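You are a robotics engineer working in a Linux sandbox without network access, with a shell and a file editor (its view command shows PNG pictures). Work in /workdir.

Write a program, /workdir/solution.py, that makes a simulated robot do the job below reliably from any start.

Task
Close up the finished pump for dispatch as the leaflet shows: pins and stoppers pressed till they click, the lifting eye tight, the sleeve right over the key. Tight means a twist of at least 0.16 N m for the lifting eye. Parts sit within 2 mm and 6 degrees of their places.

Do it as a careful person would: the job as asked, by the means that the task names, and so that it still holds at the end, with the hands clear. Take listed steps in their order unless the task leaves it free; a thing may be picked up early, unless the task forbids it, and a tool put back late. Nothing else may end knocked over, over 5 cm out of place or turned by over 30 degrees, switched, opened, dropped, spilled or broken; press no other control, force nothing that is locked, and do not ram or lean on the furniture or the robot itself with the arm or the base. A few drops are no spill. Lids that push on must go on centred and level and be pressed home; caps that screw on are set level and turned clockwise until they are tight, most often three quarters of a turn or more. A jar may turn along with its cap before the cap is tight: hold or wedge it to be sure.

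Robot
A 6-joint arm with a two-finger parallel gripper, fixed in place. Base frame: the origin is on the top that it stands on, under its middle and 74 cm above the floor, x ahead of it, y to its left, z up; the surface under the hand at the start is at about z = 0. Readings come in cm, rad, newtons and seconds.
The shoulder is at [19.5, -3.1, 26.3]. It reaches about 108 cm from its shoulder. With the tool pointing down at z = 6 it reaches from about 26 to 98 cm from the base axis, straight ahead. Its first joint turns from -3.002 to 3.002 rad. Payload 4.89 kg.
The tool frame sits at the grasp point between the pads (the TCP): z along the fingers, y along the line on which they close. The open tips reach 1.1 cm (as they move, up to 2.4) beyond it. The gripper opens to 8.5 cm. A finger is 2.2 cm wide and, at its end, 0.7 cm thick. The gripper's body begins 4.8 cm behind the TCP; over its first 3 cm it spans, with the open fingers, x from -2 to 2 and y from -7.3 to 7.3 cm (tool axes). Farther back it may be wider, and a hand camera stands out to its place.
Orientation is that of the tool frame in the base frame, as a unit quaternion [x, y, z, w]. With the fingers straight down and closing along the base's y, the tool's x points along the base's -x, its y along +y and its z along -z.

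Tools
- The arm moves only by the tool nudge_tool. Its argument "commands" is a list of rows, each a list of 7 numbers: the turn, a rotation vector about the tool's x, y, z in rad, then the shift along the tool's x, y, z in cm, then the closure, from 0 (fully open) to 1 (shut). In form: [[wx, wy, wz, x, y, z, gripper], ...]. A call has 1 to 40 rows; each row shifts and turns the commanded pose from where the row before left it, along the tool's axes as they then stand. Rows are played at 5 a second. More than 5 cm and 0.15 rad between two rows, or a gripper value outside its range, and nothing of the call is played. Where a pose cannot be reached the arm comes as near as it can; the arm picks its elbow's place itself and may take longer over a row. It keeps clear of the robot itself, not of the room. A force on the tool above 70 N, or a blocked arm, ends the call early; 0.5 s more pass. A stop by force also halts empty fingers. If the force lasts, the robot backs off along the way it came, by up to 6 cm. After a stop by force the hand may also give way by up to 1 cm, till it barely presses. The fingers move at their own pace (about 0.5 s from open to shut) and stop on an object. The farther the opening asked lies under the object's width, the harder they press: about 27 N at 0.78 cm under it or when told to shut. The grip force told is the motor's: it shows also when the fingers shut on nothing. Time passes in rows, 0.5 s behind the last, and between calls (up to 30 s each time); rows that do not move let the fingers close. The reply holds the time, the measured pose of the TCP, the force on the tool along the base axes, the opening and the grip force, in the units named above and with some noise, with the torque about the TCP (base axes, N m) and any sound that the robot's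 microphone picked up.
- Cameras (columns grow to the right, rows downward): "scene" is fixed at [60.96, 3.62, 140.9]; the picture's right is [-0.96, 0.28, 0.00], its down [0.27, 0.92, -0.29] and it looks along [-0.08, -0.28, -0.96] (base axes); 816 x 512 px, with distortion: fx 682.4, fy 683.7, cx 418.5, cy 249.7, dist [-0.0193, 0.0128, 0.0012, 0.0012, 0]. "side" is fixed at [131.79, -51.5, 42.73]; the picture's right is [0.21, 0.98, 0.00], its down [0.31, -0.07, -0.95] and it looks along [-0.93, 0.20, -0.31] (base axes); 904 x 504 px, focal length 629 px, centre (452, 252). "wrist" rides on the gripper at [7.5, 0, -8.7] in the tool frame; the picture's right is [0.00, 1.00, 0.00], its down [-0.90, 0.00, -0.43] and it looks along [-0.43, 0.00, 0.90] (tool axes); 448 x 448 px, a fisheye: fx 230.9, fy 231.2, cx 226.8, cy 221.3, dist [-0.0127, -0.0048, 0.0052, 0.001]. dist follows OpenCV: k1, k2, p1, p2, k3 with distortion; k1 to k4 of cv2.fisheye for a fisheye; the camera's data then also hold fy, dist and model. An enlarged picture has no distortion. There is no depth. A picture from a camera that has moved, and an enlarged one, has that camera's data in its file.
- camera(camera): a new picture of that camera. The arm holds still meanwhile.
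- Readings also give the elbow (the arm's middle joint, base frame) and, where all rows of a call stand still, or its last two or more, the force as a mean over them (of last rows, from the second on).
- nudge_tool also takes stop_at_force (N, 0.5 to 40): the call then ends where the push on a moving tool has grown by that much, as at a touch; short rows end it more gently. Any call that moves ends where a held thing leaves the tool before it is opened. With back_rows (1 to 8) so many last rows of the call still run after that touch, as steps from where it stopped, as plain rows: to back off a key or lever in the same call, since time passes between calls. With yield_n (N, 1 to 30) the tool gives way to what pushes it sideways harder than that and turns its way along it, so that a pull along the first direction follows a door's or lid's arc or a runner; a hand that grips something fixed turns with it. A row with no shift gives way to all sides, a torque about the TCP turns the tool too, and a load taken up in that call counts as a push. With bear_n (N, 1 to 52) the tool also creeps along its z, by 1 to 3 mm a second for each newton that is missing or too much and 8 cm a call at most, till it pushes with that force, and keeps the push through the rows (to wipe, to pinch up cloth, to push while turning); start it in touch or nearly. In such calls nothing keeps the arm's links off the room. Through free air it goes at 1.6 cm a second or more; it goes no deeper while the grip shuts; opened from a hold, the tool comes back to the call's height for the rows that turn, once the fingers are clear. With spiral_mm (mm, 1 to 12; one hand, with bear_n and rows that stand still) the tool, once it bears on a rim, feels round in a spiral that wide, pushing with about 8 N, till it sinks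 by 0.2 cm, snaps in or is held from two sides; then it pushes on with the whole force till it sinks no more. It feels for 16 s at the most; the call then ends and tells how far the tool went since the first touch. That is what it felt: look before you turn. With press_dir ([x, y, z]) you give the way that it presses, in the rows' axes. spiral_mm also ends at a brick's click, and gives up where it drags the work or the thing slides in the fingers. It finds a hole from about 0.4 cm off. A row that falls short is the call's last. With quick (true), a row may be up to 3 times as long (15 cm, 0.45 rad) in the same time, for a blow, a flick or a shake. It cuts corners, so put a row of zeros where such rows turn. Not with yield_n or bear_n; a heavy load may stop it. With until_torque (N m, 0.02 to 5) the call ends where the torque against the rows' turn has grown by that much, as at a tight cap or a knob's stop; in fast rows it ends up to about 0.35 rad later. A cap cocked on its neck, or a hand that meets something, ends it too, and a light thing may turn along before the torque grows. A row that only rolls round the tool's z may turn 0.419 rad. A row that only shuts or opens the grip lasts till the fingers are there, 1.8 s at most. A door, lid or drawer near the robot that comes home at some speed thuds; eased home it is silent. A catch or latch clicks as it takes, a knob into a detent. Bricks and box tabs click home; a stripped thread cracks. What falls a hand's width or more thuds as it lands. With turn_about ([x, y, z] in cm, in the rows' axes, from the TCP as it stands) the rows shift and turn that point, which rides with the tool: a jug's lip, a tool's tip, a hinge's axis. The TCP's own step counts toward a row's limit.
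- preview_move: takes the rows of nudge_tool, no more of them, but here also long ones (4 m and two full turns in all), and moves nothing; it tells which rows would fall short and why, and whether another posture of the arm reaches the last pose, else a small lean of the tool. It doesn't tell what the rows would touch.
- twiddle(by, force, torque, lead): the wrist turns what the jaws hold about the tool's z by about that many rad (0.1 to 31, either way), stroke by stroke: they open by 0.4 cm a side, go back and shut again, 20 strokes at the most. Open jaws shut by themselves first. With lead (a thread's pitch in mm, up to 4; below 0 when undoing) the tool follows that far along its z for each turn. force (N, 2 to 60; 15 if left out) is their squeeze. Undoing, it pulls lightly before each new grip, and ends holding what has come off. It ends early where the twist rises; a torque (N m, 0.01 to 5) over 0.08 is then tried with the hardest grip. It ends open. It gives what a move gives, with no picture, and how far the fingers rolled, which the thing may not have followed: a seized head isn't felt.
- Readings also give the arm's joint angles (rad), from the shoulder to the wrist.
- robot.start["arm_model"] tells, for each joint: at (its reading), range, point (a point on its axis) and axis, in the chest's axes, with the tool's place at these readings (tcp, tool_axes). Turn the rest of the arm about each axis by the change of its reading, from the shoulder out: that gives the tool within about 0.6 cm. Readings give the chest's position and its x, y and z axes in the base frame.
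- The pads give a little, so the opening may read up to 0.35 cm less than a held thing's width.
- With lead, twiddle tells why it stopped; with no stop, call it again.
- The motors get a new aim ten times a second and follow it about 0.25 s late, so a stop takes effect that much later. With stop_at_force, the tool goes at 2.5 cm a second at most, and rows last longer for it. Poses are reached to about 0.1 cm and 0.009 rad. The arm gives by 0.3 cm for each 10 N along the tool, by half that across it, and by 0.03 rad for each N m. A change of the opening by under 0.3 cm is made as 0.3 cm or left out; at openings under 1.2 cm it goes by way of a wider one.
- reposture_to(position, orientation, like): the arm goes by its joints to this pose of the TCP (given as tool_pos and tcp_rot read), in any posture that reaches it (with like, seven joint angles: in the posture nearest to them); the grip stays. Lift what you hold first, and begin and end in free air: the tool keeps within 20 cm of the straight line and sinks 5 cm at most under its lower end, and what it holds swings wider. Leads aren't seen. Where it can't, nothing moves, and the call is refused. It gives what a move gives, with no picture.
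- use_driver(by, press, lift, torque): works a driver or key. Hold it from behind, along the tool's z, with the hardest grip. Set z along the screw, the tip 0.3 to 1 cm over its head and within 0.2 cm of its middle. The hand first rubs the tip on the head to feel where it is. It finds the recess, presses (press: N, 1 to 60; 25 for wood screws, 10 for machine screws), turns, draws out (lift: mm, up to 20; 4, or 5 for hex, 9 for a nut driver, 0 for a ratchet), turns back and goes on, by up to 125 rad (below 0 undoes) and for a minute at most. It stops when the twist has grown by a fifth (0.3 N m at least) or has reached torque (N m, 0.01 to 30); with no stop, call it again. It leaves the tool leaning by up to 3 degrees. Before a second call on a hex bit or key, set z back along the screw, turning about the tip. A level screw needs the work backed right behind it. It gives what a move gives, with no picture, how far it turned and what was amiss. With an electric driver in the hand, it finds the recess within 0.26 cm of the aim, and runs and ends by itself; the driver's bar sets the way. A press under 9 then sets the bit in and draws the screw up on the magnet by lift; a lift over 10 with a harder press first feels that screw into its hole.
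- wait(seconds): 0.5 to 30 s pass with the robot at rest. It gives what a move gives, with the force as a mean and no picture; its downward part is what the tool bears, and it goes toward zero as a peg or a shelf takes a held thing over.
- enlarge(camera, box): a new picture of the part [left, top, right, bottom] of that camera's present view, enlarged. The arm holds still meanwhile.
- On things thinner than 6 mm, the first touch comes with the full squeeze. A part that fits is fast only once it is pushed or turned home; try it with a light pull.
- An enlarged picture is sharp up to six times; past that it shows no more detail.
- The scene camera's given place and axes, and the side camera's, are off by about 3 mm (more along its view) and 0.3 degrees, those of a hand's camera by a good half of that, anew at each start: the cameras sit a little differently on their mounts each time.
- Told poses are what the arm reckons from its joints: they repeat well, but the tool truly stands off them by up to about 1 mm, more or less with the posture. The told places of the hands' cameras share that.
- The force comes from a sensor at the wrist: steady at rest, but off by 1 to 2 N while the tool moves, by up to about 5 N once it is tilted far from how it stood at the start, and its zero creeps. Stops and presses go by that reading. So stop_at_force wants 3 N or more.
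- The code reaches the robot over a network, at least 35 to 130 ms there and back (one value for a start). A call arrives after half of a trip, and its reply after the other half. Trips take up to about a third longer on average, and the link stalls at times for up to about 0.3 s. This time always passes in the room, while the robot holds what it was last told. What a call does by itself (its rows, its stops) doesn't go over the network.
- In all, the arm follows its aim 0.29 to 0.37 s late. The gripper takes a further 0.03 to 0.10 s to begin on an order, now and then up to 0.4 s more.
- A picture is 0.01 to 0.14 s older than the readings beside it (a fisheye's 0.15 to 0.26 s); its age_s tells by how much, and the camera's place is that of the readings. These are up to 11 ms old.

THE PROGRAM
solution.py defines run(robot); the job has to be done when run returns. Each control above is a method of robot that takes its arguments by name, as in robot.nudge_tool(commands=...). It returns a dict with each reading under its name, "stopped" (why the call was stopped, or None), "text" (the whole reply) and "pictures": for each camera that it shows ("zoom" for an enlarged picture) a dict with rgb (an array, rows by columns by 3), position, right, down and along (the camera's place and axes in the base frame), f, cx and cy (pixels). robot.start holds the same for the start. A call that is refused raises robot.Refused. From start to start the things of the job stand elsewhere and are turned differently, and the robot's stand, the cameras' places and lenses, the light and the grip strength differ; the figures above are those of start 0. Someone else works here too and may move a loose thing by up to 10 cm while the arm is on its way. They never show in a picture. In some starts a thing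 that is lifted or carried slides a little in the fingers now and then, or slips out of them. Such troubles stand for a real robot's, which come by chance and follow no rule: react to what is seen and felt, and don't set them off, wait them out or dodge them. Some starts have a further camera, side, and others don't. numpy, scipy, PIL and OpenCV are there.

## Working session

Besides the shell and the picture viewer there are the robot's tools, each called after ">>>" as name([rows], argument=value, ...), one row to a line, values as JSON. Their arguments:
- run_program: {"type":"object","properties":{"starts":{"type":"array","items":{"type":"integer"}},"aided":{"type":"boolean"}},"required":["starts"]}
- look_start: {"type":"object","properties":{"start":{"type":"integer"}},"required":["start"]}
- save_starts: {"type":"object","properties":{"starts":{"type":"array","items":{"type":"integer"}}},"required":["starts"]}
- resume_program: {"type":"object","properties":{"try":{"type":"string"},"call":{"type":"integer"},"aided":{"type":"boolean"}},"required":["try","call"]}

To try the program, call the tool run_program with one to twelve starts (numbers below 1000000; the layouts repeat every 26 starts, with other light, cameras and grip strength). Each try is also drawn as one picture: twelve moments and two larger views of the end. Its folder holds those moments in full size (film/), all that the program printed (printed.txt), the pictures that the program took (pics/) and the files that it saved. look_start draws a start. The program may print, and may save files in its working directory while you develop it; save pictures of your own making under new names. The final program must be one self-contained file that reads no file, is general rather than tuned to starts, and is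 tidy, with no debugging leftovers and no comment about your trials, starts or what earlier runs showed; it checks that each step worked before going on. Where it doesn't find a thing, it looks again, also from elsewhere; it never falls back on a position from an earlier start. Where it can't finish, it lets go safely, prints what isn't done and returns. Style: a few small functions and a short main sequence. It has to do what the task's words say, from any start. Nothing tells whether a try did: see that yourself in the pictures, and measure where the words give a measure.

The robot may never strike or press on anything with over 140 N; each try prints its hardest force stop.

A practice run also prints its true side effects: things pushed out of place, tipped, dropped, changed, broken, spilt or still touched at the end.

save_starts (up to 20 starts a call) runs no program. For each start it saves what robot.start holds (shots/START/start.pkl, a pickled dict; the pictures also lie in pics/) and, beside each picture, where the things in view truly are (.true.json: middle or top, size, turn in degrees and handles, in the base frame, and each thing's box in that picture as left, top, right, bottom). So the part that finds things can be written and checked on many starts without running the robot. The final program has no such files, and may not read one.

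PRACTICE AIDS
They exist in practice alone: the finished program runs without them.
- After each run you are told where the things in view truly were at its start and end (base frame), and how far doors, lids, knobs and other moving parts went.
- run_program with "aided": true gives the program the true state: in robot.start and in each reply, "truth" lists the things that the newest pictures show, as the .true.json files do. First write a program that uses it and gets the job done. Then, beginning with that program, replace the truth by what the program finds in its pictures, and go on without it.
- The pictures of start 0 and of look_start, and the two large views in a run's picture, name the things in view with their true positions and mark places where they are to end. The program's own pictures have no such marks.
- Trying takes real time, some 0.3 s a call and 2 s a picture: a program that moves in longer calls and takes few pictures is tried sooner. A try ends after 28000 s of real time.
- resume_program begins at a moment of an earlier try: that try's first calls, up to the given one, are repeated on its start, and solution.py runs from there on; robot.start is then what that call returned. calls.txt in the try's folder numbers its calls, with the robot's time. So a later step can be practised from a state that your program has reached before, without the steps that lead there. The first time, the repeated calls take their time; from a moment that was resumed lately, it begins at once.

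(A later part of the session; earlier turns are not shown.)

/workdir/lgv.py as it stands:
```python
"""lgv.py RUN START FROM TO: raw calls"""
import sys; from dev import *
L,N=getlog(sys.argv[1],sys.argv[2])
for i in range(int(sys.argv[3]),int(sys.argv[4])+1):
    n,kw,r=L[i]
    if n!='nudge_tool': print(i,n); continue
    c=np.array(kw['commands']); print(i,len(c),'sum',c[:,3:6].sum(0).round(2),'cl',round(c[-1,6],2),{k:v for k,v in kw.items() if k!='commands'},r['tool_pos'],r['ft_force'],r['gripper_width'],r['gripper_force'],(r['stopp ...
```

View /workdir/runs/035_start106/film.png

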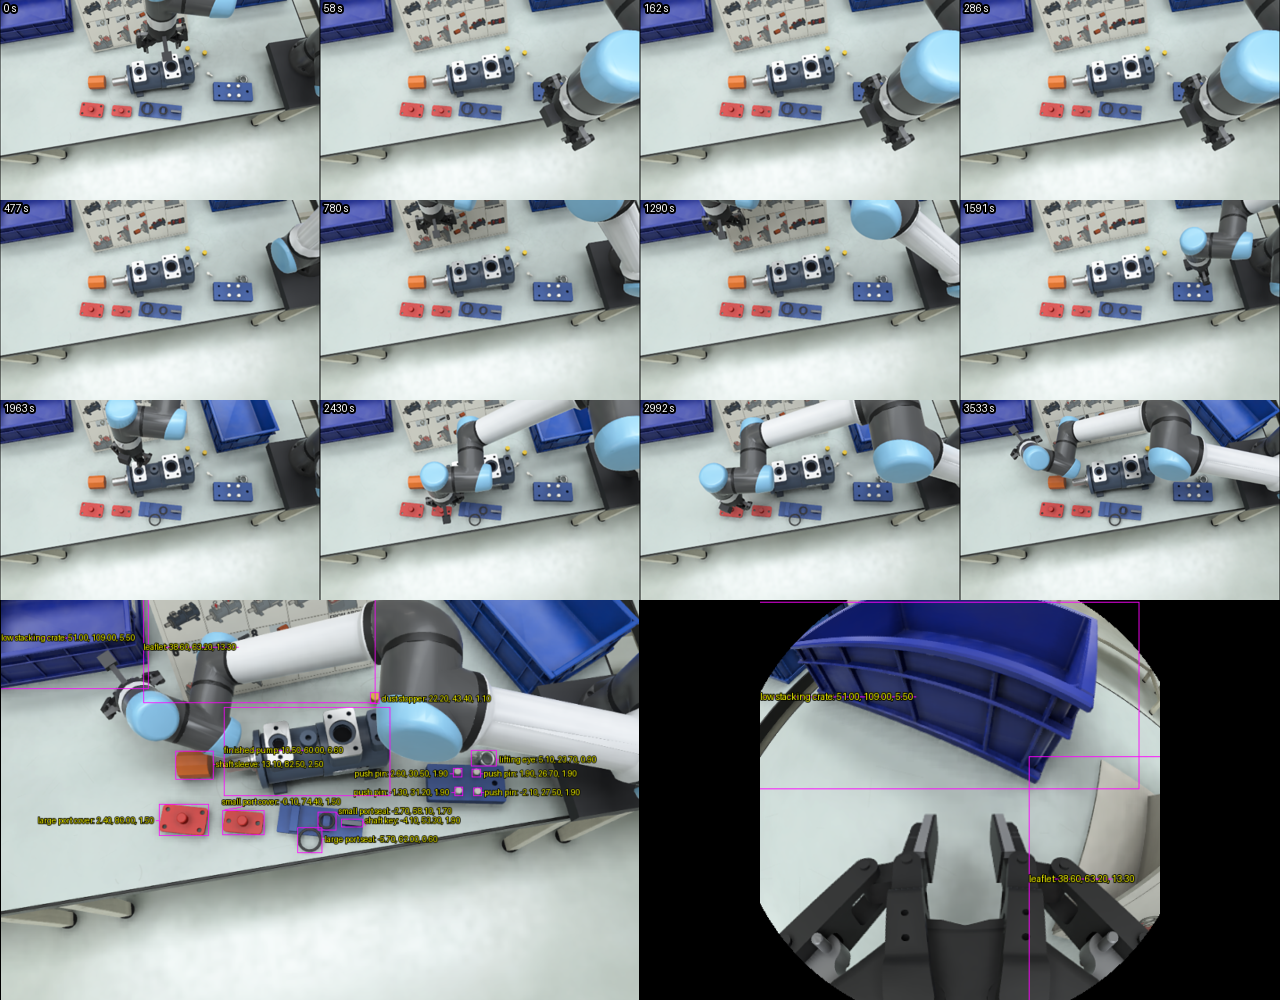

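View /workdir/runs/035_start107/film.png

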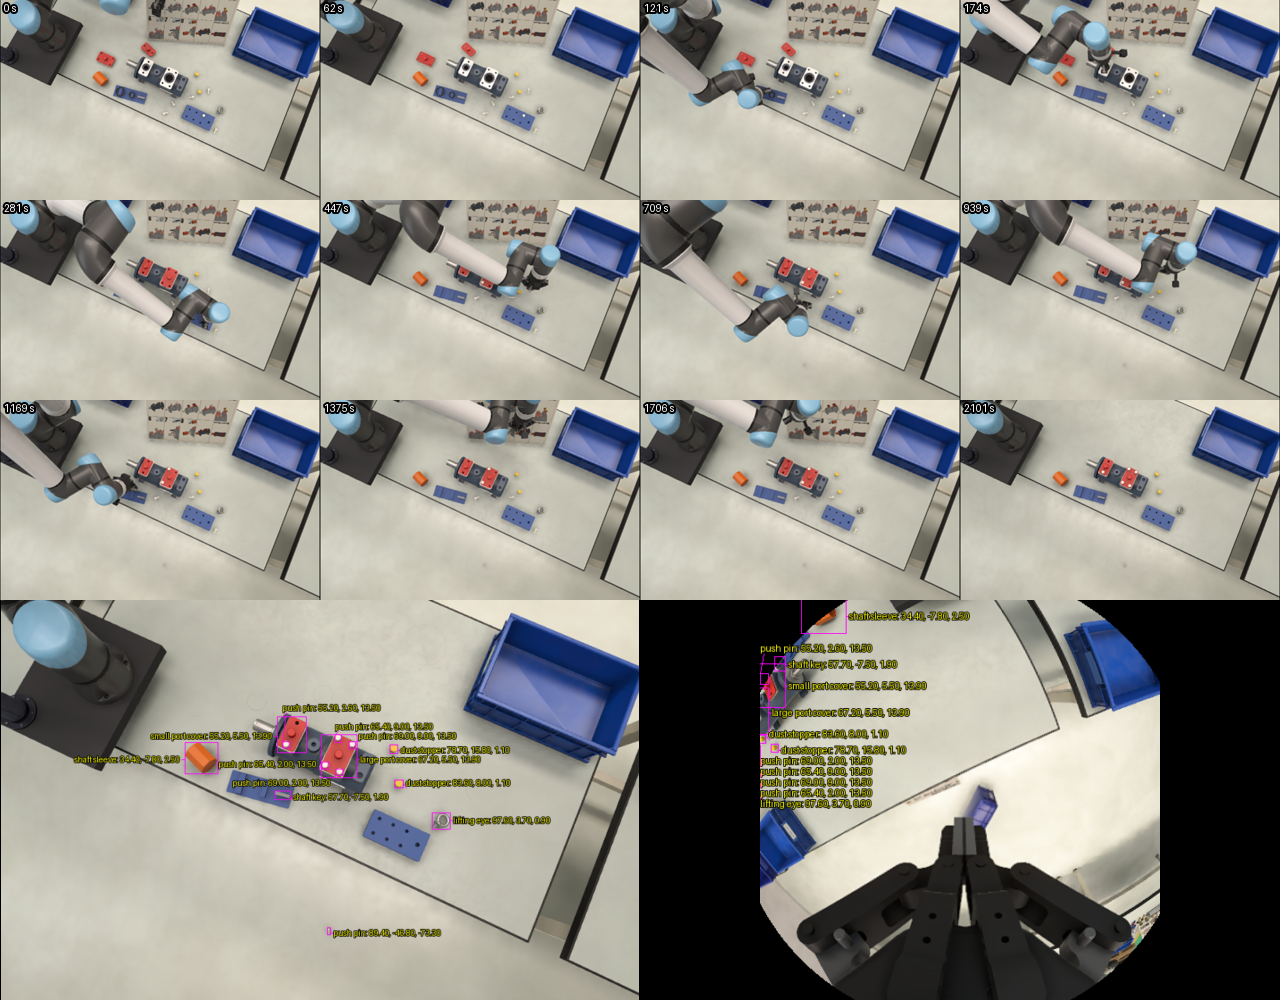

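View /workdir/runs/035_start108/film.png

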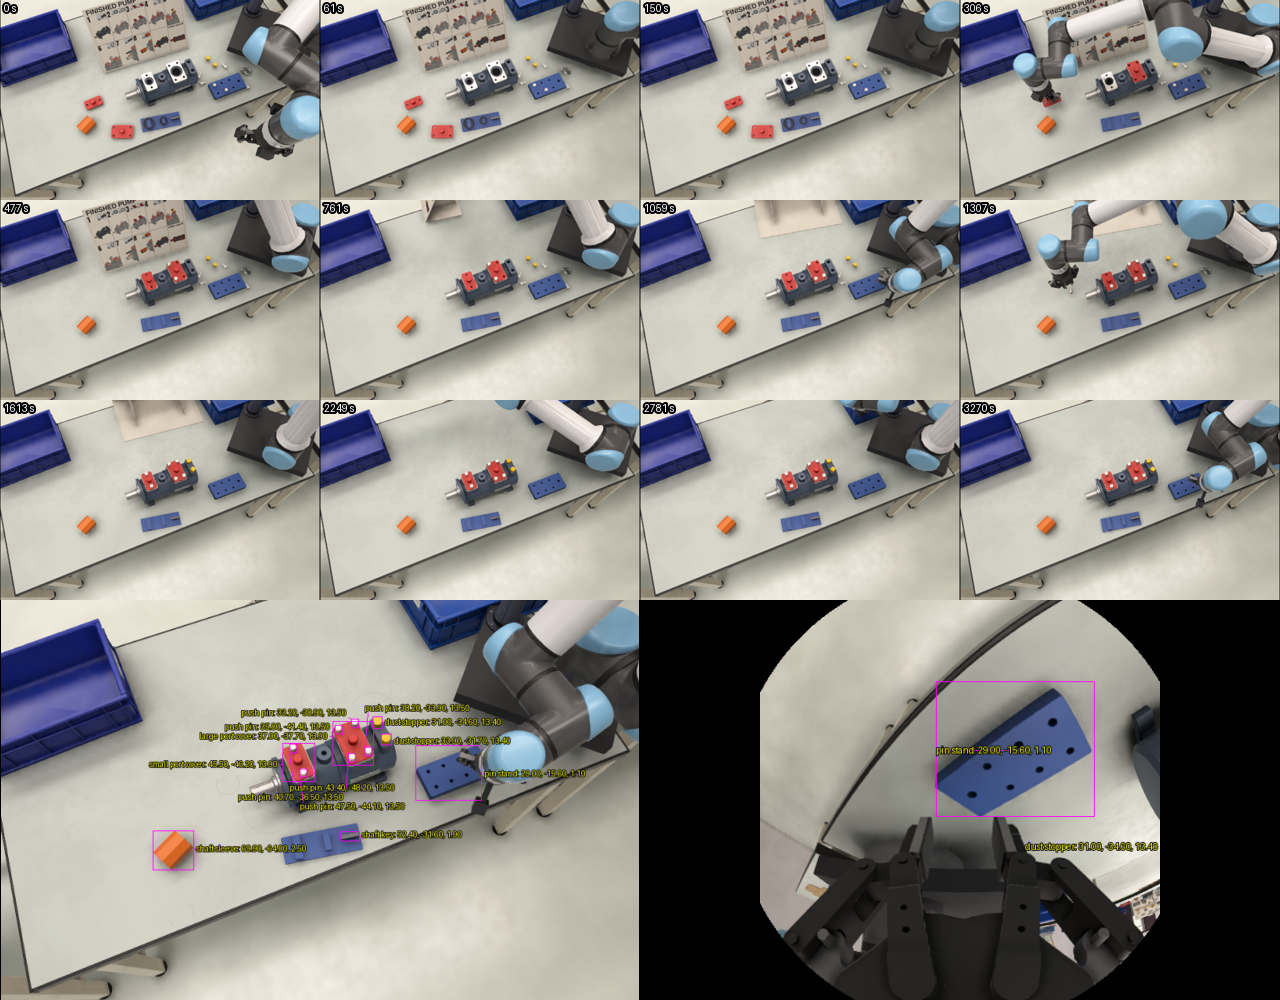

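```bash
cd /workdir && awk '{n=substr($1,2,length($1)-2)+0; if (n<=215) print}' runs/035_start106/notes.txt | grep -v "\] rank\|\] free" | uniq | awk '!(($2=="examine"||$2=="locate") && $1==p && $2==q){print} {p=$1;q=$2}' | cut -c1-170 | head -120
```

```text
[3] leaflet 0.55 [37.72 63.38 -0.  ]
[15] pump [10.5  59.87  0.02] [-0.04  0.15  0.34]
[18] confirm rest 0.55 [-2.26 59.19  0.67] True
[19] confirm large cover 0.98 [ 2.6  85.89  1.45] True
[20] confirm small cover 0.98 [ 0.07 74.28  1.45] True
[21] confirm sleeve 0.92 [13.22 82.31  2.5 ] True
[22] confirm eye 0.24 [-5.87 24.79  0.95] True
[23] confirm eye 0.08 [-20.06  19.35   0.95] True
[24] confirm eye 0.22 [-0.19 21.9   0.95] True
[25] confirm eye 0.09 [-20.08  20.15   0.95] True
[26] confirm eye 0.22 [31.13 49.27  0.95] False
[27] confirm eye 0.36 [ 5.82 22.12  0.95] True
[28] confirm eye 0.17 [ 5.8  27.3   0.95] True
[29] confirm eye 0.06 [-0.77 27.77  0.95] True
[30] confirm large seal 0.48 [-0.35 72.24  0.19] False
[31] confirm large seal 0.33 [12.64 79.89  0.19] False
[32] confirm large seal 0.11 [18.99 36.64  0.19] True
[33] confirm small seal 0.33 [22.29 43.22  0.19] True
[34] confirm small seal 0.31 [19.56 36.42  0.19] True
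[35] confirm small seal 0.34 [12.3  80.88  0.19] False
[36] confirm key 0.58 [14.11 41.57  0.45] True
[38] confirm large seal 0.95 [-0.86 64.18  1.63] True
[39] confirm small seal 0.96 [-2.61 58.06  1.63] True
[41] confirm stopper 0.91 [18.95 36.63  1.1 ] True
[42] confirm stopper 0.9 [22.16 43.37  1.1 ] True
[43] confirm pin 0.6 [ 9.35 36.46  0.7 ] True
[44] confirm pin 0.31 [-8.08 36.47  0.7 ] True
[45] confirm pin 0.0 [13.19 74.67  0.7 ] True
[46] confirm pin 0.0 [17.5  44.67  0.7 ] True
[48] confirm eye 0.02 [-0.67 84.52  0.95] False
[50] confirm eye 0.12 [-14.14  12.59   0.95] True
[51] confirm eye 0.34 [ 5.68 22.    0.95] True
[52] confirm pin 0.24 [-14.48  14.55   0.7 ] True
[53] confirm pin 0.26 [-13.43  12.38   0.7 ] True
[55] confirm eye 0.28 [-1.37 72.37  0.95] False
[57] confirm pin 0.13 [-4.15 25.35  0.7 ] True
[58] confirm pin 0.18 [-4.06 25.28  0.7 ] True
[60] confirm eye 0.13 [-19.14  28.86   0.95] True
[61] confirm eye 0.23 [-5.86 24.85  0.95] True
[62] confirm eye 0.19 [-12.6   28.32   0.95] True
[63] confirm pin 0.14 [-4.1  25.27  0.7 ] True
[68] confirm eye 0.34 [ 4.58 22.71  0.95] True
[69] confirm eye -0.01 [ 6.22 65.2   0.95] False
[70] confirm pin 0.33 [ 4.09 23.57  0.7 ] True
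[71] confirm pin 0.37 [-18.53  19.04   0.7 ] True
[75] confirm eye 0.02 [ 6.19 65.22  0.95] False
[77] confirm pin 0.17 [-16.78  29.04   0.7 ] True
[78] confirm pin 0.24 [ 0.42 21.65  0.7 ] True
[81] confirm eye 0.1 [-19.01  21.82   0.95] True
[86] confirm eye 0.15 [-20.47  19.14   0.95] True
[87] confirm pin 0.11 [-21.88  26.98   0.7 ] True
[88] confirm pin 0.17 [-14.15  13.56   0.7 ] True
[89] SCAN 74 lacks ['rack', 'eye', 'pin'] 310
[92] confirm rack 0.83 [ 0.32 29.16  1.05] True
[93] confirm eye 0.2 [19.87 43.89  0.95] False
[94] confirm eye 0.24 [ 4.54 22.44  0.95] False
[95] confirm eye 0.18 [31.26 49.26  0.95] False
[98] confirm pin 0.94 [-2.04 27.68  1.9 ] True
[99] confirm pin 0.94 [ 1.85 26.91  1.9 ] True
[100] confirm pin 0.94 [ 2.59 30.61  1.9 ] True
[101] confirm pin 0.94 [-1.31 31.39  1.9 ] True
[103] confirm pin 0.0 [13.19 74.67  0.7 ] True
[106] confirm eye 0.09 [ 3.76 25.64  0.95] False
[107] confirm eye 0.15 [-4.19 67.96  0.95] False
[109] confirm pin 0.35 [-1.91 67.33  0.7 ] False
[111] confirm eye 0.04 [-10.96  11.07   0.95] True
[112] confirm pin 0.0 [17.65 44.68  0.7 ] True
[113] confirm pin 0.27 [ 5.31 22.97  0.7 ] True
[115] confirm pin 0.33 [-6.45 52.96  0.7 ] False
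[118] confirm eye 0.2 [-5.38 50.53  0.95] False
[121] confirm eye 0.11 [ 6.48 65.31  0.95] False
[122] confirm eye 0.3 [ 1.71 62.91  0.95] False
[126] confirm eye 0.2 [ 6.68 64.85  0.95] False
[128] confirm eye 0.4 [ 4.25 22.92  0.95] False
[130] confirm eye 0.07 [ 6.29 47.11  0.95] False
[136] confirm eye 0.03 [ 8.09 64.46  0.95] False
[137] SCAN 48 lacks ['eye', 'pin'] 517
[141] locate pin 0.03 [-18.85  18.86   1.4 ] [ 0.  0. -1.]
[145] locate eye 0.62 [ 5.14 23.8   0.95] [-0.27 -0.94 -0.21]
[149] locate pin 0.03 [-7.56 37.76  0.7 ] [-1.    0.08  0.  ]
[153] locate pin 0.02 [-12.3   11.49   0.7 ] [-0.17  0.98  0.  ]
[157] locate pin 0.21 [-1.62 67.32  0.67] [-0.99  0.12  0.  ]
[159] leads pin [10.5  59.87  0.02] 64 [(np.float64(0.07), np.float64(14.0), np.float64(64.0), np.float64(13.0))]
[163] locate pin 0.13 [13.11 63.86 14.  ] [-0.01 -0.99  0.12]
[167] locate pin 0.1 [ 7.83 55.03 13.91] [-0.95 -0.13  0.28]
[171] locate pin 0.11 [ 7.53 65.84 14.24] [ 0.08 -0.93 -0.36]
[173] leads pin [10.52 74.87  0.02] 50 [(np.float64(0.27), np.float64(10.0), np.float64(71.0), np.float64(8.0))]
[179] locate pin 0.11 [ 9.54 70.49  9.71] [-0.69 -0.44 -0.57]
[183] locate pin -0.06 [29.58 69.52  4.44] [0.7  0.49 0.52]
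[187] locate pin 0.1 [ 7.11 70.35  9.52] [-0.49 -0.06 -0.87]
[189] leads pin [25.5  59.85  0.02] 34 [(np.float64(0.33), np.float64(30.0), np.float64(59.0), np.float64(4.0))]
[193] locate pin 0.04 [29.93 58.48  4.18] [-0.91 -0.27 -0.3 ]
[197] locate pin 0.08 [34.5  60.06 12.22] [-0.46  0.89 -0.03]
[201] locate pin -0.03 [31.99 57.75  5.83] [-0.21  0.95 -0.23]
[203] leads pin [-4.5  59.89  0.02] 20 [(np.float64(0.16), np.float64(-6.0), np.float64(53.0), np.float64(1.0))]
[207] locate pin 0.25 [-5.31 52.54  0.7 ] [-0.16 -0.99  0.  ]
[211] locate pin 0.21 [-0.07 70.98  1.04] [-0.85  0.29  0.44]
[215] locate pin 0.22 [-1.62 67.31  0.68] [-1.   0.1  0. ]
```

```bash
cd /workdir && awk '{n=substr($1,2,length($1)-2)+0; if (n>=200 && n<=400) print}' runs/035_start108/notes.txt | grep -v "\] rank\|\] free" | uniq | awk '!(($2=="examine"||$2=="locate") && $1==p && $2==q){print} {p=$1;q=$2}' | awk '!($2=="confirm" && $4<0.3)' | cut -c1-170 | head -120; python lgv.py 35 108 317 348 | cut -c1-190
```

```text
[202] examine pin 0.84 0.82 [0.83 0.84 0.53 0.51 0.31 0.47 0.26 0.34] [0.01 0.01 0.03] [ 0. -0.  0.]
[202] STATE 6 pin 162
[202] PLAN pin 2.98 True [  0.74 -75.46   0.7 ] width 1.4 tilts [38. 52.]
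[205] hover pin -0.01 [ 0.16 -0.16 -0.  ]  0.06 1.0
[205] PRINT pin: the pin is not where it was
[209] examine pin 0.21 0.09 [ 0.21  0.19  0.11  0.14  0.04  0.19  0.05 -0.02] [0.25 0.19 0.06] [0.01 0.02 0.  ]
[211] confirm rack 0.93 [ 29.22 -15.76   1.05] True
[212] confirm rest 0.81 [ 55.75 -36.9    0.67] True
[213] confirm sleeve 0.95 [ 69.47 -64.92   2.5 ] True
[214] confirm key 0.94 [ 52.31 -31.82   1.85] True
[215] confirm stopper 0.89 [ 21.26 -24.07   1.1 ] True
[216] confirm stopper 0.89 [ 19.21 -28.24   1.1 ] True
[217] confirm pin 0.66 [ 19.65 -19.85   0.7 ] True
[218] confirm pin 0.68 [ 31.88 -26.27   0.7 ] True
[219] confirm eye 0.63 [18.47 -9.97  0.95] True
[220] confirm pin 0.59 [ 28.91 -28.88   0.7 ] True
[223] leads pin [  4.17 -78.31   0.  ] 0 []
[232] confirm pin 0.51 [25.57 -7.36  0.7 ] False
[241] confirm pin 0.33 [  6.62 -48.72   0.7 ] True
[242] confirm pin 0.36 [  5.11 -47.1    0.7 ] True
[246] confirm pin 0.49 [25.57 -7.36  0.7 ] False
[259] confirm pin 0.49 [ -6.27 -60.91   0.7 ] True
[260] confirm pin 0.35 [  6.34 -80.54   0.7 ] True
[262] confirm pin 0.53 [  0.73 -75.38   0.7 ] False
[263] confirm pin 0.46 [ 42.78 -69.65   0.7 ] False
[270] SCAN 47 lacks ['pin'] 270
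[278] confirm pin 0.5 [25.74 -7.47  0.7 ] False
[289] confirm pin 0.34 [  6.68 -48.77   0.7 ] True
[291] confirm pin 0.38 [  5.14 -47.08   0.7 ] True
[296] confirm pin 0.49 [25.57 -7.36  0.7 ] False
[298] confirm pin 0.33 [  7.78 -50.04   0.7 ] True
[305] confirm pin 0.54 [  0.74 -75.46   0.7 ] False
[307] confirm pin 0.5 [ -6.26 -60.92   0.7 ] True
[312] confirm pin 0.46 [ 42.78 -69.66   0.7 ] False
[317] SCAN 47 lacks ['pin'] 364
[321] locate pin 0.01 [ -5.99 -63.32   1.4 ] [-0. -0. -1.]
[325] locate pin 0.05 [  4.73 -50.31   0.7 ] [-0.69  0.73  0.  ]
[328] HEARD stopped in row 4: the held thing left the tool; the commanded pose is now the measured one
[330] HEARD stopped in row 5: the held thing left the tool; the commanded pose is now the measured one
[333] locate pin 0.05 [  7.65 -78.92   1.4 ] [-0. -0. -1.]
[339] HEARD stopped in row 7: the held thing left the tool; the commanded pose is now the measured one
[341] locate pin 0.05 [  1.2  -75.34   1.4 ] [ 0. -0. -1.]
[342] HEARD stopped in row 4: the held thing left the tool; the commanded pose is now the measured one
[343] HEARD stopped in row 20: the held thing left the tool; the commanded pose is now the measured on
[346] HEARD stopped in row 7: the held thing left the tool; the commanded pose is now the measured one
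[347] HEARD stopped in row 10: the held thing left the tool; the commanded pose is now the measured on
[349] locate pin 0.0 [  5.27 -46.26   1.4 ] [ 0. -0. -1.]
[351] locate pin 0.16 [  8.46 -52.38   0.7 ] [-0.96  0.29  0.  ]
[355] locate pin 0.68 [25.2  -7.18  0.68] [0.66 0.75 0.  ]
[355] SURVEY 132 lacks [] 411
[355] PLAN pin 7.57 False [ 19.65 -19.85   0.7 ] width 2.85 tilts [30. 17.]
[358] hover pin 0.85 [-0.41  0.08 -0.  ]  0.85 1.0
[362] gripped 2.84 27.7 2.85 [ 0.09 -0.02  0.08] True
[364] HEARD stopped in row 8: the held thing left the tool; the commanded pose is now the measured one
[364] PRINT pin: the arm was stopped: stopped in row 8: the held thing left the tool; the commanded pose is now the measured one
[368] examine pin 0.07 0.24 [-0.02  0.    0.04  0.03  0.07  0.02  0.06  0.02] [ 0.57 -0.51  1.1 ] [0.05 0.13 0.02]
[370] confirm rack 0.93 [ 29.22 -15.76   1.05] True
[371] confirm rest 0.82 [ 55.75 -36.9    0.67] True
[372] confirm sleeve 0.95 [ 69.47 -64.92   2.5 ] True
[373] confirm key 0.94 [ 52.32 -31.81   1.85] True
[374] confirm stopper 0.9 [ 21.26 -24.07   1.1 ] True
[375] confirm stopper 0.89 [ 19.2  -28.24   1.1 ] True
[376] confirm pin 0.68 [ 31.88 -26.27   0.7 ] True
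[377] confirm eye 0.66 [18.47 -9.97  0.95] True
[378] confirm pin 0.57 [ 28.9  -28.87   0.7 ] True
[379] confirm pin 0.49 [25.56 -7.36  0.68] False
[383] locate pin 0.66 [25.18 -7.15  0.65] [0.66 0.75 0.  ]
[385] leads pin [ 26.42 -33.7    0.  ] 16 [(np.float64(0.43), np.float64(32.0), np.float64(-26.0), np.float64(2.0))]
[389] locate pin 0.08 [ 31.61 -25.9    1.27] [ 0.66 -0.75 -0.06]
[393] locate pin 0.73 [ 22.34 -43.04   0.68] [-0.4   0.92  0.  ]
[393] SURVEY 0 lacks [] 452
[393] PLAN pin 4.18 True [ 22.34 -43.04   0.68] width 1.4 tilts [30. 60.]
[396] hover pin 0.59 [-0.01 -0.02  0.  ]  0.59 1.0
[400] gripped 1.36 25.6 1.4 [ 0.05 -0.03  0.07] True
317 enlarge
318 29 sum [-5.98 12.43 36.89] cl 0.73 {} [-4.55, -63.71, 8.23] [-1.0, 0.0, -1.6] 2.28 0.0 
319 enlarge
320 23 sum [-1.23  0.04 -0.05] cl 0.73 {} [-6.29, -64.12, 8.32] [-1.3, 0.2, -2.0] 2.28 0.0 
321 enlarge
322 29 sum [27.93 -4.53 -0.32] cl 0.73 {} [8.02, -45.4, 8.41] [0.2, 0.9, 1.0] 2.28 0.0 
323 enlarge
324 27 sum [-0.01 -0.04  0.14] cl 0.73 {} [7.92, -45.41, 8.19] [0.4, 0.2, -0.3] 2.28 0.0 
325 enlarge
326 26 sum [ 17.37 -32.03   4.92] cl 0.73 {} [6.79, -67.33, 28.25] [-0.2, -0.4, -2.4] 8.64 0.0 stopped in row 21: the force on the tool passed its limit at 71 N (the
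327 10 sum [ -2.26 -12.11  19.82] cl 0.73 {} [6.77, -70.31, 27.23] [0.7, -0.3, 2.0] 2.57 6.8 stopped in row 5: the force on the tool passed its limit at 70 N (the 
328 12 sum [-4.56 -8.18 18.6 ] cl 0.73 {} [6.64, -72.53, 25.83] [0.3, -0.5, -0.5] 2.69 9.3 stopped in row 4: the held thing left the tool; the commanded pose is 
329 enlarge
330 30 sum [-3.78  3.43 15.72] cl 0.73 {} [6.69, -74.06, 25.52] [-0.4, -0.1, 1.1] 2.75 12.1 stopped in row 5: the held thing left the tool; the commanded pose is 
331 31 sum [-3.13  2.27 16.55] cl 0.73 {} [6.25, -77.78, 23.16] [-1.4, 0.7, 6.0] 7.33 14.4 stopped in row 16: the force on the tool passed its limit at 78 N (the
332 16 sum [-0.56  2.7  14.14] cl 0.73 {} [5.97, -79.26, 22.62] [0.0, -0.3, 8.3] 8.13 11.5 stopped in row 8: the force on the tool passed its limit at 84 N (the 
333 enlarge
334 7 sum [-1.79 -5.42 13.99] cl 0.73 {} [4.41, -79.13, 21.95] [-1.4, 1.7, 8.7] 8.25 9.4 stopped in row 5: the force on the tool passed its limit at 92 N (the 
335 7 sum [ 0.31 -4.47 13.19] cl 0.73 {} [3.57, -79.21, 22.04] [-1.0, 1.0, 11.9] 7.6 12.4 stopped in row 4: the force on the tool passed its limit at 112 N (the
336 9 sum [-0.75 -4.39 13.18] cl 0.73 {} [2.69, -79.22, 21.98] [-1.5, -1.2, 12.2] 6.95 10.9 stopped in row 5: the force on the tool passed its limit at 106 N (the
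337 enlarge
338 23 sum [ 4.33 -4.12 12.74] cl 0.73 {} [1.42, -78.98, 22.01] [1.4, -0.8, 10.6] 7.07 10.5 stopped in row 8: the force on the tool passed its limit at 86 N (the 
339 23 sum [ 3.6  -2.43 13.07] cl 0.73 {} [0.01, -79.36, 21.89] [-2.0, 0.8, 11.2] 7.68 9.5 stopped in row 7: the held thing left the tool; the commanded pose is 
340 15 sum [ 1.72  2.92 12.96] cl 0.73 {} [-0.37, -79.09, 21.36] [-2.5, -2.4, 23.8] 8.81 10.4 stopped in row 7: the force on the tool passed its limit at 93 N (the 
341 enlarge
342 23 sum [37.61  8.51  4.6 ] cl 0.73 {} [1.53, -74.74, 25.54] [-0.9, -1.8, 1.4] 2.64 5.8 stopped in row 4: the held thing left the tool; the commanded pose is 
343 27 sum [-9.76 23.66  9.08] cl 0.73 {} [7.72, -47.71, 25.09] [-0.6, -2.2, 0.4] 2.87 14.6 stopped in row 20: the held thing left the tool; the commanded pose is
344 22 sum [-0.21  1.35 16.13] cl 0.73 {} [6.53, -48.5, 9.07] [1.3, -1.5, 3.2] 7.75 20.1 
345 enlarge
346 13 sum [3.95 1.44 0.31] cl 0.73 {} [8.67, -45.3, 12.5] [-1.9, -1.8, -1.6] 4.67 7.1 stopped in row 7: the held thing left the tool; the commanded pose is 
347 28 sum [-1.6  -0.43  4.13] cl 0.73 {} [8.54, -45.56, 12.35] [-0.2, -0.1, 0.1] 3.52 5.6 stopped in row 10: the held thing left the tool; the commanded pose is
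348 10 sum [-1.77 -2.32  4.04] cl 0.73 {} [6.67, -48.73, 8.94] [-0.2, 0.4, -0.6] 3.52 5.8 
```

```bash
cd /workdir && awk '{n=substr($1,2,length($1)-2)+0; if (n>=140 && n<=240) print}' runs/035_start107/notes.txt | grep -v "\] rank\|\] free" | uniq | awk '!(($2=="examine"||$2=="locate") && $1==p && $2==q){print} {p=$1;q=$2}' | awk '!($2=="confirm" && $4<0.3)' | cut -c1-190 | head -120; python lgv.py 35 107 195 212 | cut -c1-190;  python lgv.py 35 107 240 625 | grep stopped | cut -c1-220; cat dev.py | head -80
```

```text
[144] examine pin 0.83 0.88 [0.83 0.83 0.56 0.44 0.56 0.43 0.33 0.24] [-0.01 -0.01  0.02] [-0.  0.  0.]
[144] STATE 5 pin 79
[144] PLAN pin 2.38 True [72.29 -9.48  0.7 ] width 1.4 tilts [60. 30.]
[147] hover pin 0.01 [-0.21 -0.15 -0.  ]  0.03 1.0
[147] PRINT pin: the pin is not where it was
[151] examine pin 0.2 0.09 [ 0.04  0.2   0.08  0.18 -0.    0.2   0.03  0.02] [-0.28 -0.69  0.9 ] [-0.02  0.04  0.01]
[153] confirm rack 0.96 [88.36 -4.43  1.05] True
[154] confirm rest 0.89 [51.43 -8.51  0.68] True
[155] confirm sleeve 0.95 [34.27 -7.82  2.5 ] True
[156] confirm key 0.96 [57.56 -7.48  1.85] True
[157] confirm stopper 0.92 [83.55  8.05  1.1 ] True
[158] confirm stopper 0.92 [78.55 15.92  1.1 ] True
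[159] confirm pin 0.76 [73.73 -3.15  0.7 ] True
[160] confirm pin 0.72 [81.09  3.83  0.7 ] True
[161] confirm pin 0.59 [87.82 10.5   0.7 ] True
[162] confirm eye 0.56 [97.52  3.65  0.95] True
[163] confirm pin 0.64 [99.13 -6.86  0.7 ] True
[165] leads pin [ 67.97 -13.05   0.  ] 9 [(np.float64(0.31), np.float64(65.0), np.float64(-4.0), np.float64(1.0))]
[169] locate pin 0.62 [64.92 -4.11  0.69] [-0.68 -0.73  0.  ]
[169] SURVEY 0 lacks [] 95
[169] PLAN pin 2.8 True [73.73 -3.15  0.7 ] width 1.4 tilts [45. 45.]
[172] hover pin 0.77 [ 0.05 -0.02  0.  ]  0.77 1.0
[176] gripped 1.36 23.3 1.4 [0.11 0.03 0.02] True
[179] hand pin 0.62 [ 0.02  0.01 -0.  ] [-0.   -0.01  0.  ] slid 0.71 [-0.48  0.01  0.68] [ 0.    0.05 -0.01] 23.4
[179] pump [-0.01  0.03 -0.03]
[182] in [0.08 0.01 1.37] 0.83 [0.5 1.4 0.6] True False 23.5
[183] SPIRAL  [0.0, 0.0, 1.0]]
[183] in [0.01 0.02 0.6 ] 0.83 [ 0.28 -0.51  6.2 ] True False 23.3
[190] press 0.03 [0.3 0.5 2.3] True True 0.0
[195] examine pin 0.83 0.84 [0.83 0.83 0.83 0.83 0.36 0.38 0.3  0.33] [ 0.01 -0.07  0.04] [-0.01  0.   -0.  ]
[195] STATE 6 pin 99
[195] PLAN pin 2.15 True [87.82 10.5   0.7 ] width 1.4 tilts [15. 75.]
[198] hover pin 0.6 [0.05 0.02 0.  ]  0.6 1.0
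[202] gripped 1.36 23.3 1.4 [-0.04  0.03  0.  ] True
[205] hand pin 0.76 [ 0.14 -0.06  0.  ] [0.   0.01 0.01] slid 0.76 [ 0.11 -0.06  0.06] [0.   0.03 0.01] 21.7
[205] pump [ 0.05 -0.04 -0.06]
[208] in [-0.09  0.03  1.98] 0.89 [ 1.1 -0.5  1.8] True False 18.9
[209] HEARD stopped in row 3: the held thing left the tool; the commanded pose is now the measured one
[209] SPIRAL 0.0], [0.0, 1.0, 0.0], [0.0, 0.0, 1.0]]
[209] in [-0.2   0.12  1.68] 0.89 [ 1.16 -0.95  8.28] True False 0.0
[209] PRINT pin: the pin slipped out of the fingers
[210] HEARD heard: thud, thud, thud
[213] examine pin 0.1 0.18 [ 0.1   0.01  0.07  0.06  0.09  0.05  0.04 -0.04] [0.06 0.28 0.13] [ 0.   -0.01  0.  ]
[215] confirm rack 0.96 [88.36 -4.43  1.05] True
[216] confirm rest 0.89 [51.43 -8.51  0.68] True
[217] confirm sleeve 0.95 [34.27 -7.82  2.5 ] True
[218] confirm key 0.96 [57.56 -7.49  1.85] True
[219] confirm stopper 0.92 [83.55  8.05  1.1 ] True
[220] confirm stopper 0.92 [78.55 15.91  1.1 ] True
[221] confirm pin 0.68 [81.09  3.82  0.7 ] True
[222] confirm eye 0.57 [97.52  3.65  0.95] True
[223] confirm pin 0.63 [99.14 -6.86  0.7 ] True
[224] confirm pin 0.73 [64.86 -4.1   0.69] True
[226] leads pin [70.12 -0.08  1.96] 28 [(np.float64(0.4), np.float64(65.0), np.float64(-4.0), np.float64(2.0))]
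[230] locate pin -0.04 [64.75 -4.19  2.35] [-0.65 -0.65  0.4 ]
[234] locate pin 0.12 [79.92  3.83  2.37] [-0.18  0.2   0.96]
[238] locate pin 0.11 [63.4   7.91 12.12] [ 0.15  0.41 -0.9 ]
195 enlarge
196 1 sum [0. 0. 0.] cl 0.73 {} [65.4, 9.08, 20.93] [-0.3, 0.4, 1.0] 2.28 0.1 
197 17 sum [15.06 16.54 11.02] cl 0.73 {} [87.11, 12.7, 9.75] [-0.8, -0.2, 0.9] 2.28 0.1 
198 enlarge
199 3 sum [0.61 0.08 5.22] cl 0.73 {} [87.41, 12.03, 4.57] [-0.3, 0.9, 0.8] 2.28 0.1 
200 2 sum [-0.03 -0.01  0.03] cl 0.73 {} [87.41, 12.02, 4.56] [-0.2, 0.8, 0.9] 2.28 0.0 
201 10 sum [ 0.17 -0.    1.74] cl 0.73 {'stop_at_force': 5} [87.53, 11.72, 2.83] [0.0, 1.4, 1.0] 2.28 0.1 
202 1 sum [0. 0. 0.] cl 0.95 {} [87.53, 11.72, 2.84] [0.3, 1.4, 1.0] 1.36 23.3 
203 10 sum [-0.91  0.   -3.38] cl 0.95 {'stop_at_force': 18} [87.53, 11.7, 6.38] [-0.6, 0.8, 1.1] 1.36 23.5 
204 22 sum [ -8.38 -20.38  -8.74] cl 0.95 {} [70.02, 0.21, 18.29] [0.8, 0.1, 0.6] 1.36 21.7 
205 enlarge
206 2 sum [-1.52  0.08  0.31] cl 0.95 {} [70.09, 0.19, 16.71] [0.0, 0.7, 0.9] 1.19 18.8 
207 2 sum [ 0.02  0.02 -0.05] cl 0.95 {} [70.09, 0.18, 16.73] [-0.2, 0.8, 1.1] 1.19 18.3 
208 17 sum [-1.55  0.02  0.4 ] cl 0.95 {'stop_at_force': 10} [70.15, 0.06, 16.51] [1.1, -0.5, 1.8] 1.19 18.9 stopped in row 8: the force on the tool changed by as much as was aske
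209 3 sum [0. 0. 0.] cl 0.95 {'bear_n': 10, 'press_dir': [-0.9649941015207555, -0.008169557586593164, 0.2621443159005913], 'spiral_mm': 4} [70.12, -0.08, 16.23] [0.4, 0.6, 0.4] 0.41 0.0 stop
210 16 sum [5.4  0.17 0.01] cl 0.95 {} [68.87, 1.97, 20.99] [0.6, 0.2, 0.4] 0.41 0.1 
211 enlarge
212 27 sum [-0.07  0.03  0.01] cl 0.95 {} [68.91, 1.98, 20.94] [-0.1, 0.3, 0.5] 0.41 0.0 
597 7 sum [-5.22 11.19  1.03] cl 0.95 {} [65.93, 57.55, 18.79] [-1.2, 0.4, 3.6] 0.44 1.7 stopped in row 5: the force on the tool passed its limit at 81 N (the 
600 9 sum [-6.2  -4.7   9.59] cl 0.95 {} [54.27, 55.1, 18.26] [-1.8, 1.4, 5.4] 0.41 0.1 stopped in row 4: the force on the tool passed its limit at 98 N (the 
602 8 sum [-6.02 -4.26  9.85] cl 0.95 {} [55.49, 56.73, 18.3] [-0.4, -0.3, 5.2] 0.41 0.1 stopped in row 5: the force on the tool passed its limit at 86 N (the 
604 7 sum [-5.33  1.1  10.55] cl 0.95 {} [55.48, 57.11, 18.42] [0.8, -0.1, 7.2] 0.41 0.1 stopped in row 4: the force on the tool passed its limit at 120 N (the
606 7 sum [-5.32  1.38 10.73] cl 0.95 {} [55.61, 57.35, 18.64] [0.9, -0.1, 6.7] 0.41 0.1 stopped in row 4: the force on the tool passed its limit at 80 N (the 
608 32 sum [-1.32  3.05  8.34] cl 0.95 {} [56.93, 60.1, 18.28] [1.1, -0.7, 7.1] 0.41 0.0 stopped in row 13: the force on the tool passed its limit at 85 N (the
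"""offline helpers: loads the program's modules into one namespace"""
import glob,pickle,json,sys,time
_src=''.join(open(f).read() for f in sorted(glob.glob('/workdir/src/[a-w]_*.py')))
open('/tmp/prog.py','w').write(_src)
exec(compile(_src,'/tmp/prog.py','exec'))
from tools import load,truth,sheet
np.set_printoptions(precision=3,suppress=True,linewidth=170)
def campose(s): return frame(s['right'],s['along'],s['position'])
def undist(s):
    s=dict(s)
    if 'dist' in s:
        K=np.array([[s['f'],0,s['cx']-.5],[0,s['fy'],s['cy']-.5],[0,0,1]]); K2=K.copy(); K2[1,1]=s['f']
        s['rgb']=cv2.undistort(s['rgb'],K,np.array(s['dist']),None,K2)
    return s
def pic(s,mount=np.eye(4)): return Picture(undist(s),campose(s)@mount)
def draw(p,things,screens=(),k=1,box=None):
    im=cv2.resize(p.rgb.astype(np.uint8),None,fx=k,fy=k,interpolation=cv2.INTER_CUBIC)
    for t in things:
        for m in p.project(outline([t],p,[s for s in screens if s is not t]).mean(1)):
            if np.all(np.abs(m)<5000): cv2.circle(im,tuple(int(v) for v in np.round((m*k-0.5)*16)),12,(0,255,0),-1,cv2.LINE_AA,4)
    if box is not None:
        c=(p.project(things[0].centre)*k).astype(int); im=cv2.getRectSubPix(im,(box,box),(float(c[0]),float(c[1])))
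    return im
def label(im,t):
    im=np.ascontiguousarray(im); cv2.putText(im,str(t),(4,14),0,0.45,(255,0,255),1); return im
def thing(n,T): return Thing(n,SHAPES[n],T)
def xyyaw(T): return np.r_[T[:3,3],math.degrees(math.atan2(T[1,0],T[0,0]))]
def oldlog(r): return pickle.load(open(glob.glob(f'/workdir/runs/{int(r):03d}_*/log.pkl')[0],'rb'))
def getlog(r,s):
    d=f'/workdir/runs/{int(r):03d}_start{s}'; L,N=pickle.load(open(d+'/log.pkl','rb'))
    files=iter(sorted(glob.glob(d+'/pics/*_zoom.png'),key=lambda f:int(f.split('/')[-1].split('_')[0])))
    for i,e in enumerate(L):
        for k,p in e[2]['pictures'].items(): p['path']=next(files,None) if k=='zoom' else f'{d}/pics/000_{k}.png'
    return L,N
def shot_of(entry,key='zoom'):
    s=dict(entry[2]['pictures'][key]); s['rgb']=cv2.imdecode(s.pop('png'),1) if 'png' in s else cv2.imread(s['path'])[...,::-1].copy(); return s
def tpose(r): return pose(r['tool_pos'],Rotation.from_quat(r['tcp_rot']).as_rotvec())
def unplain(x):
    if isinstance(x, (list, tuple)) and len(x) >= 3 and isinstance(x[0], str) and x[0] == 'thing':
        shape = Shape(1, plain=[Block(x[3][0], x[3][1], 1, 0, 14)]) if x[1] == 'bin' else seal_shape(x[3][0], at=x[3][2] if np.ndim(x[3][2]) else np.diag([1, x[3][2], 1, 1])) if 'seal' in x[1] and len(x) > 3 else SHAPES.get(x[1])
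        return Thing(x[1], shape, x[2])
    if isinstance(x, (list, tuple)): return [unplain(y) for y in x]
    if isinstance(x, dict): return {k: unplain(v) for k, v in x.items()}
    return x
def note(*a,**k): pass
```

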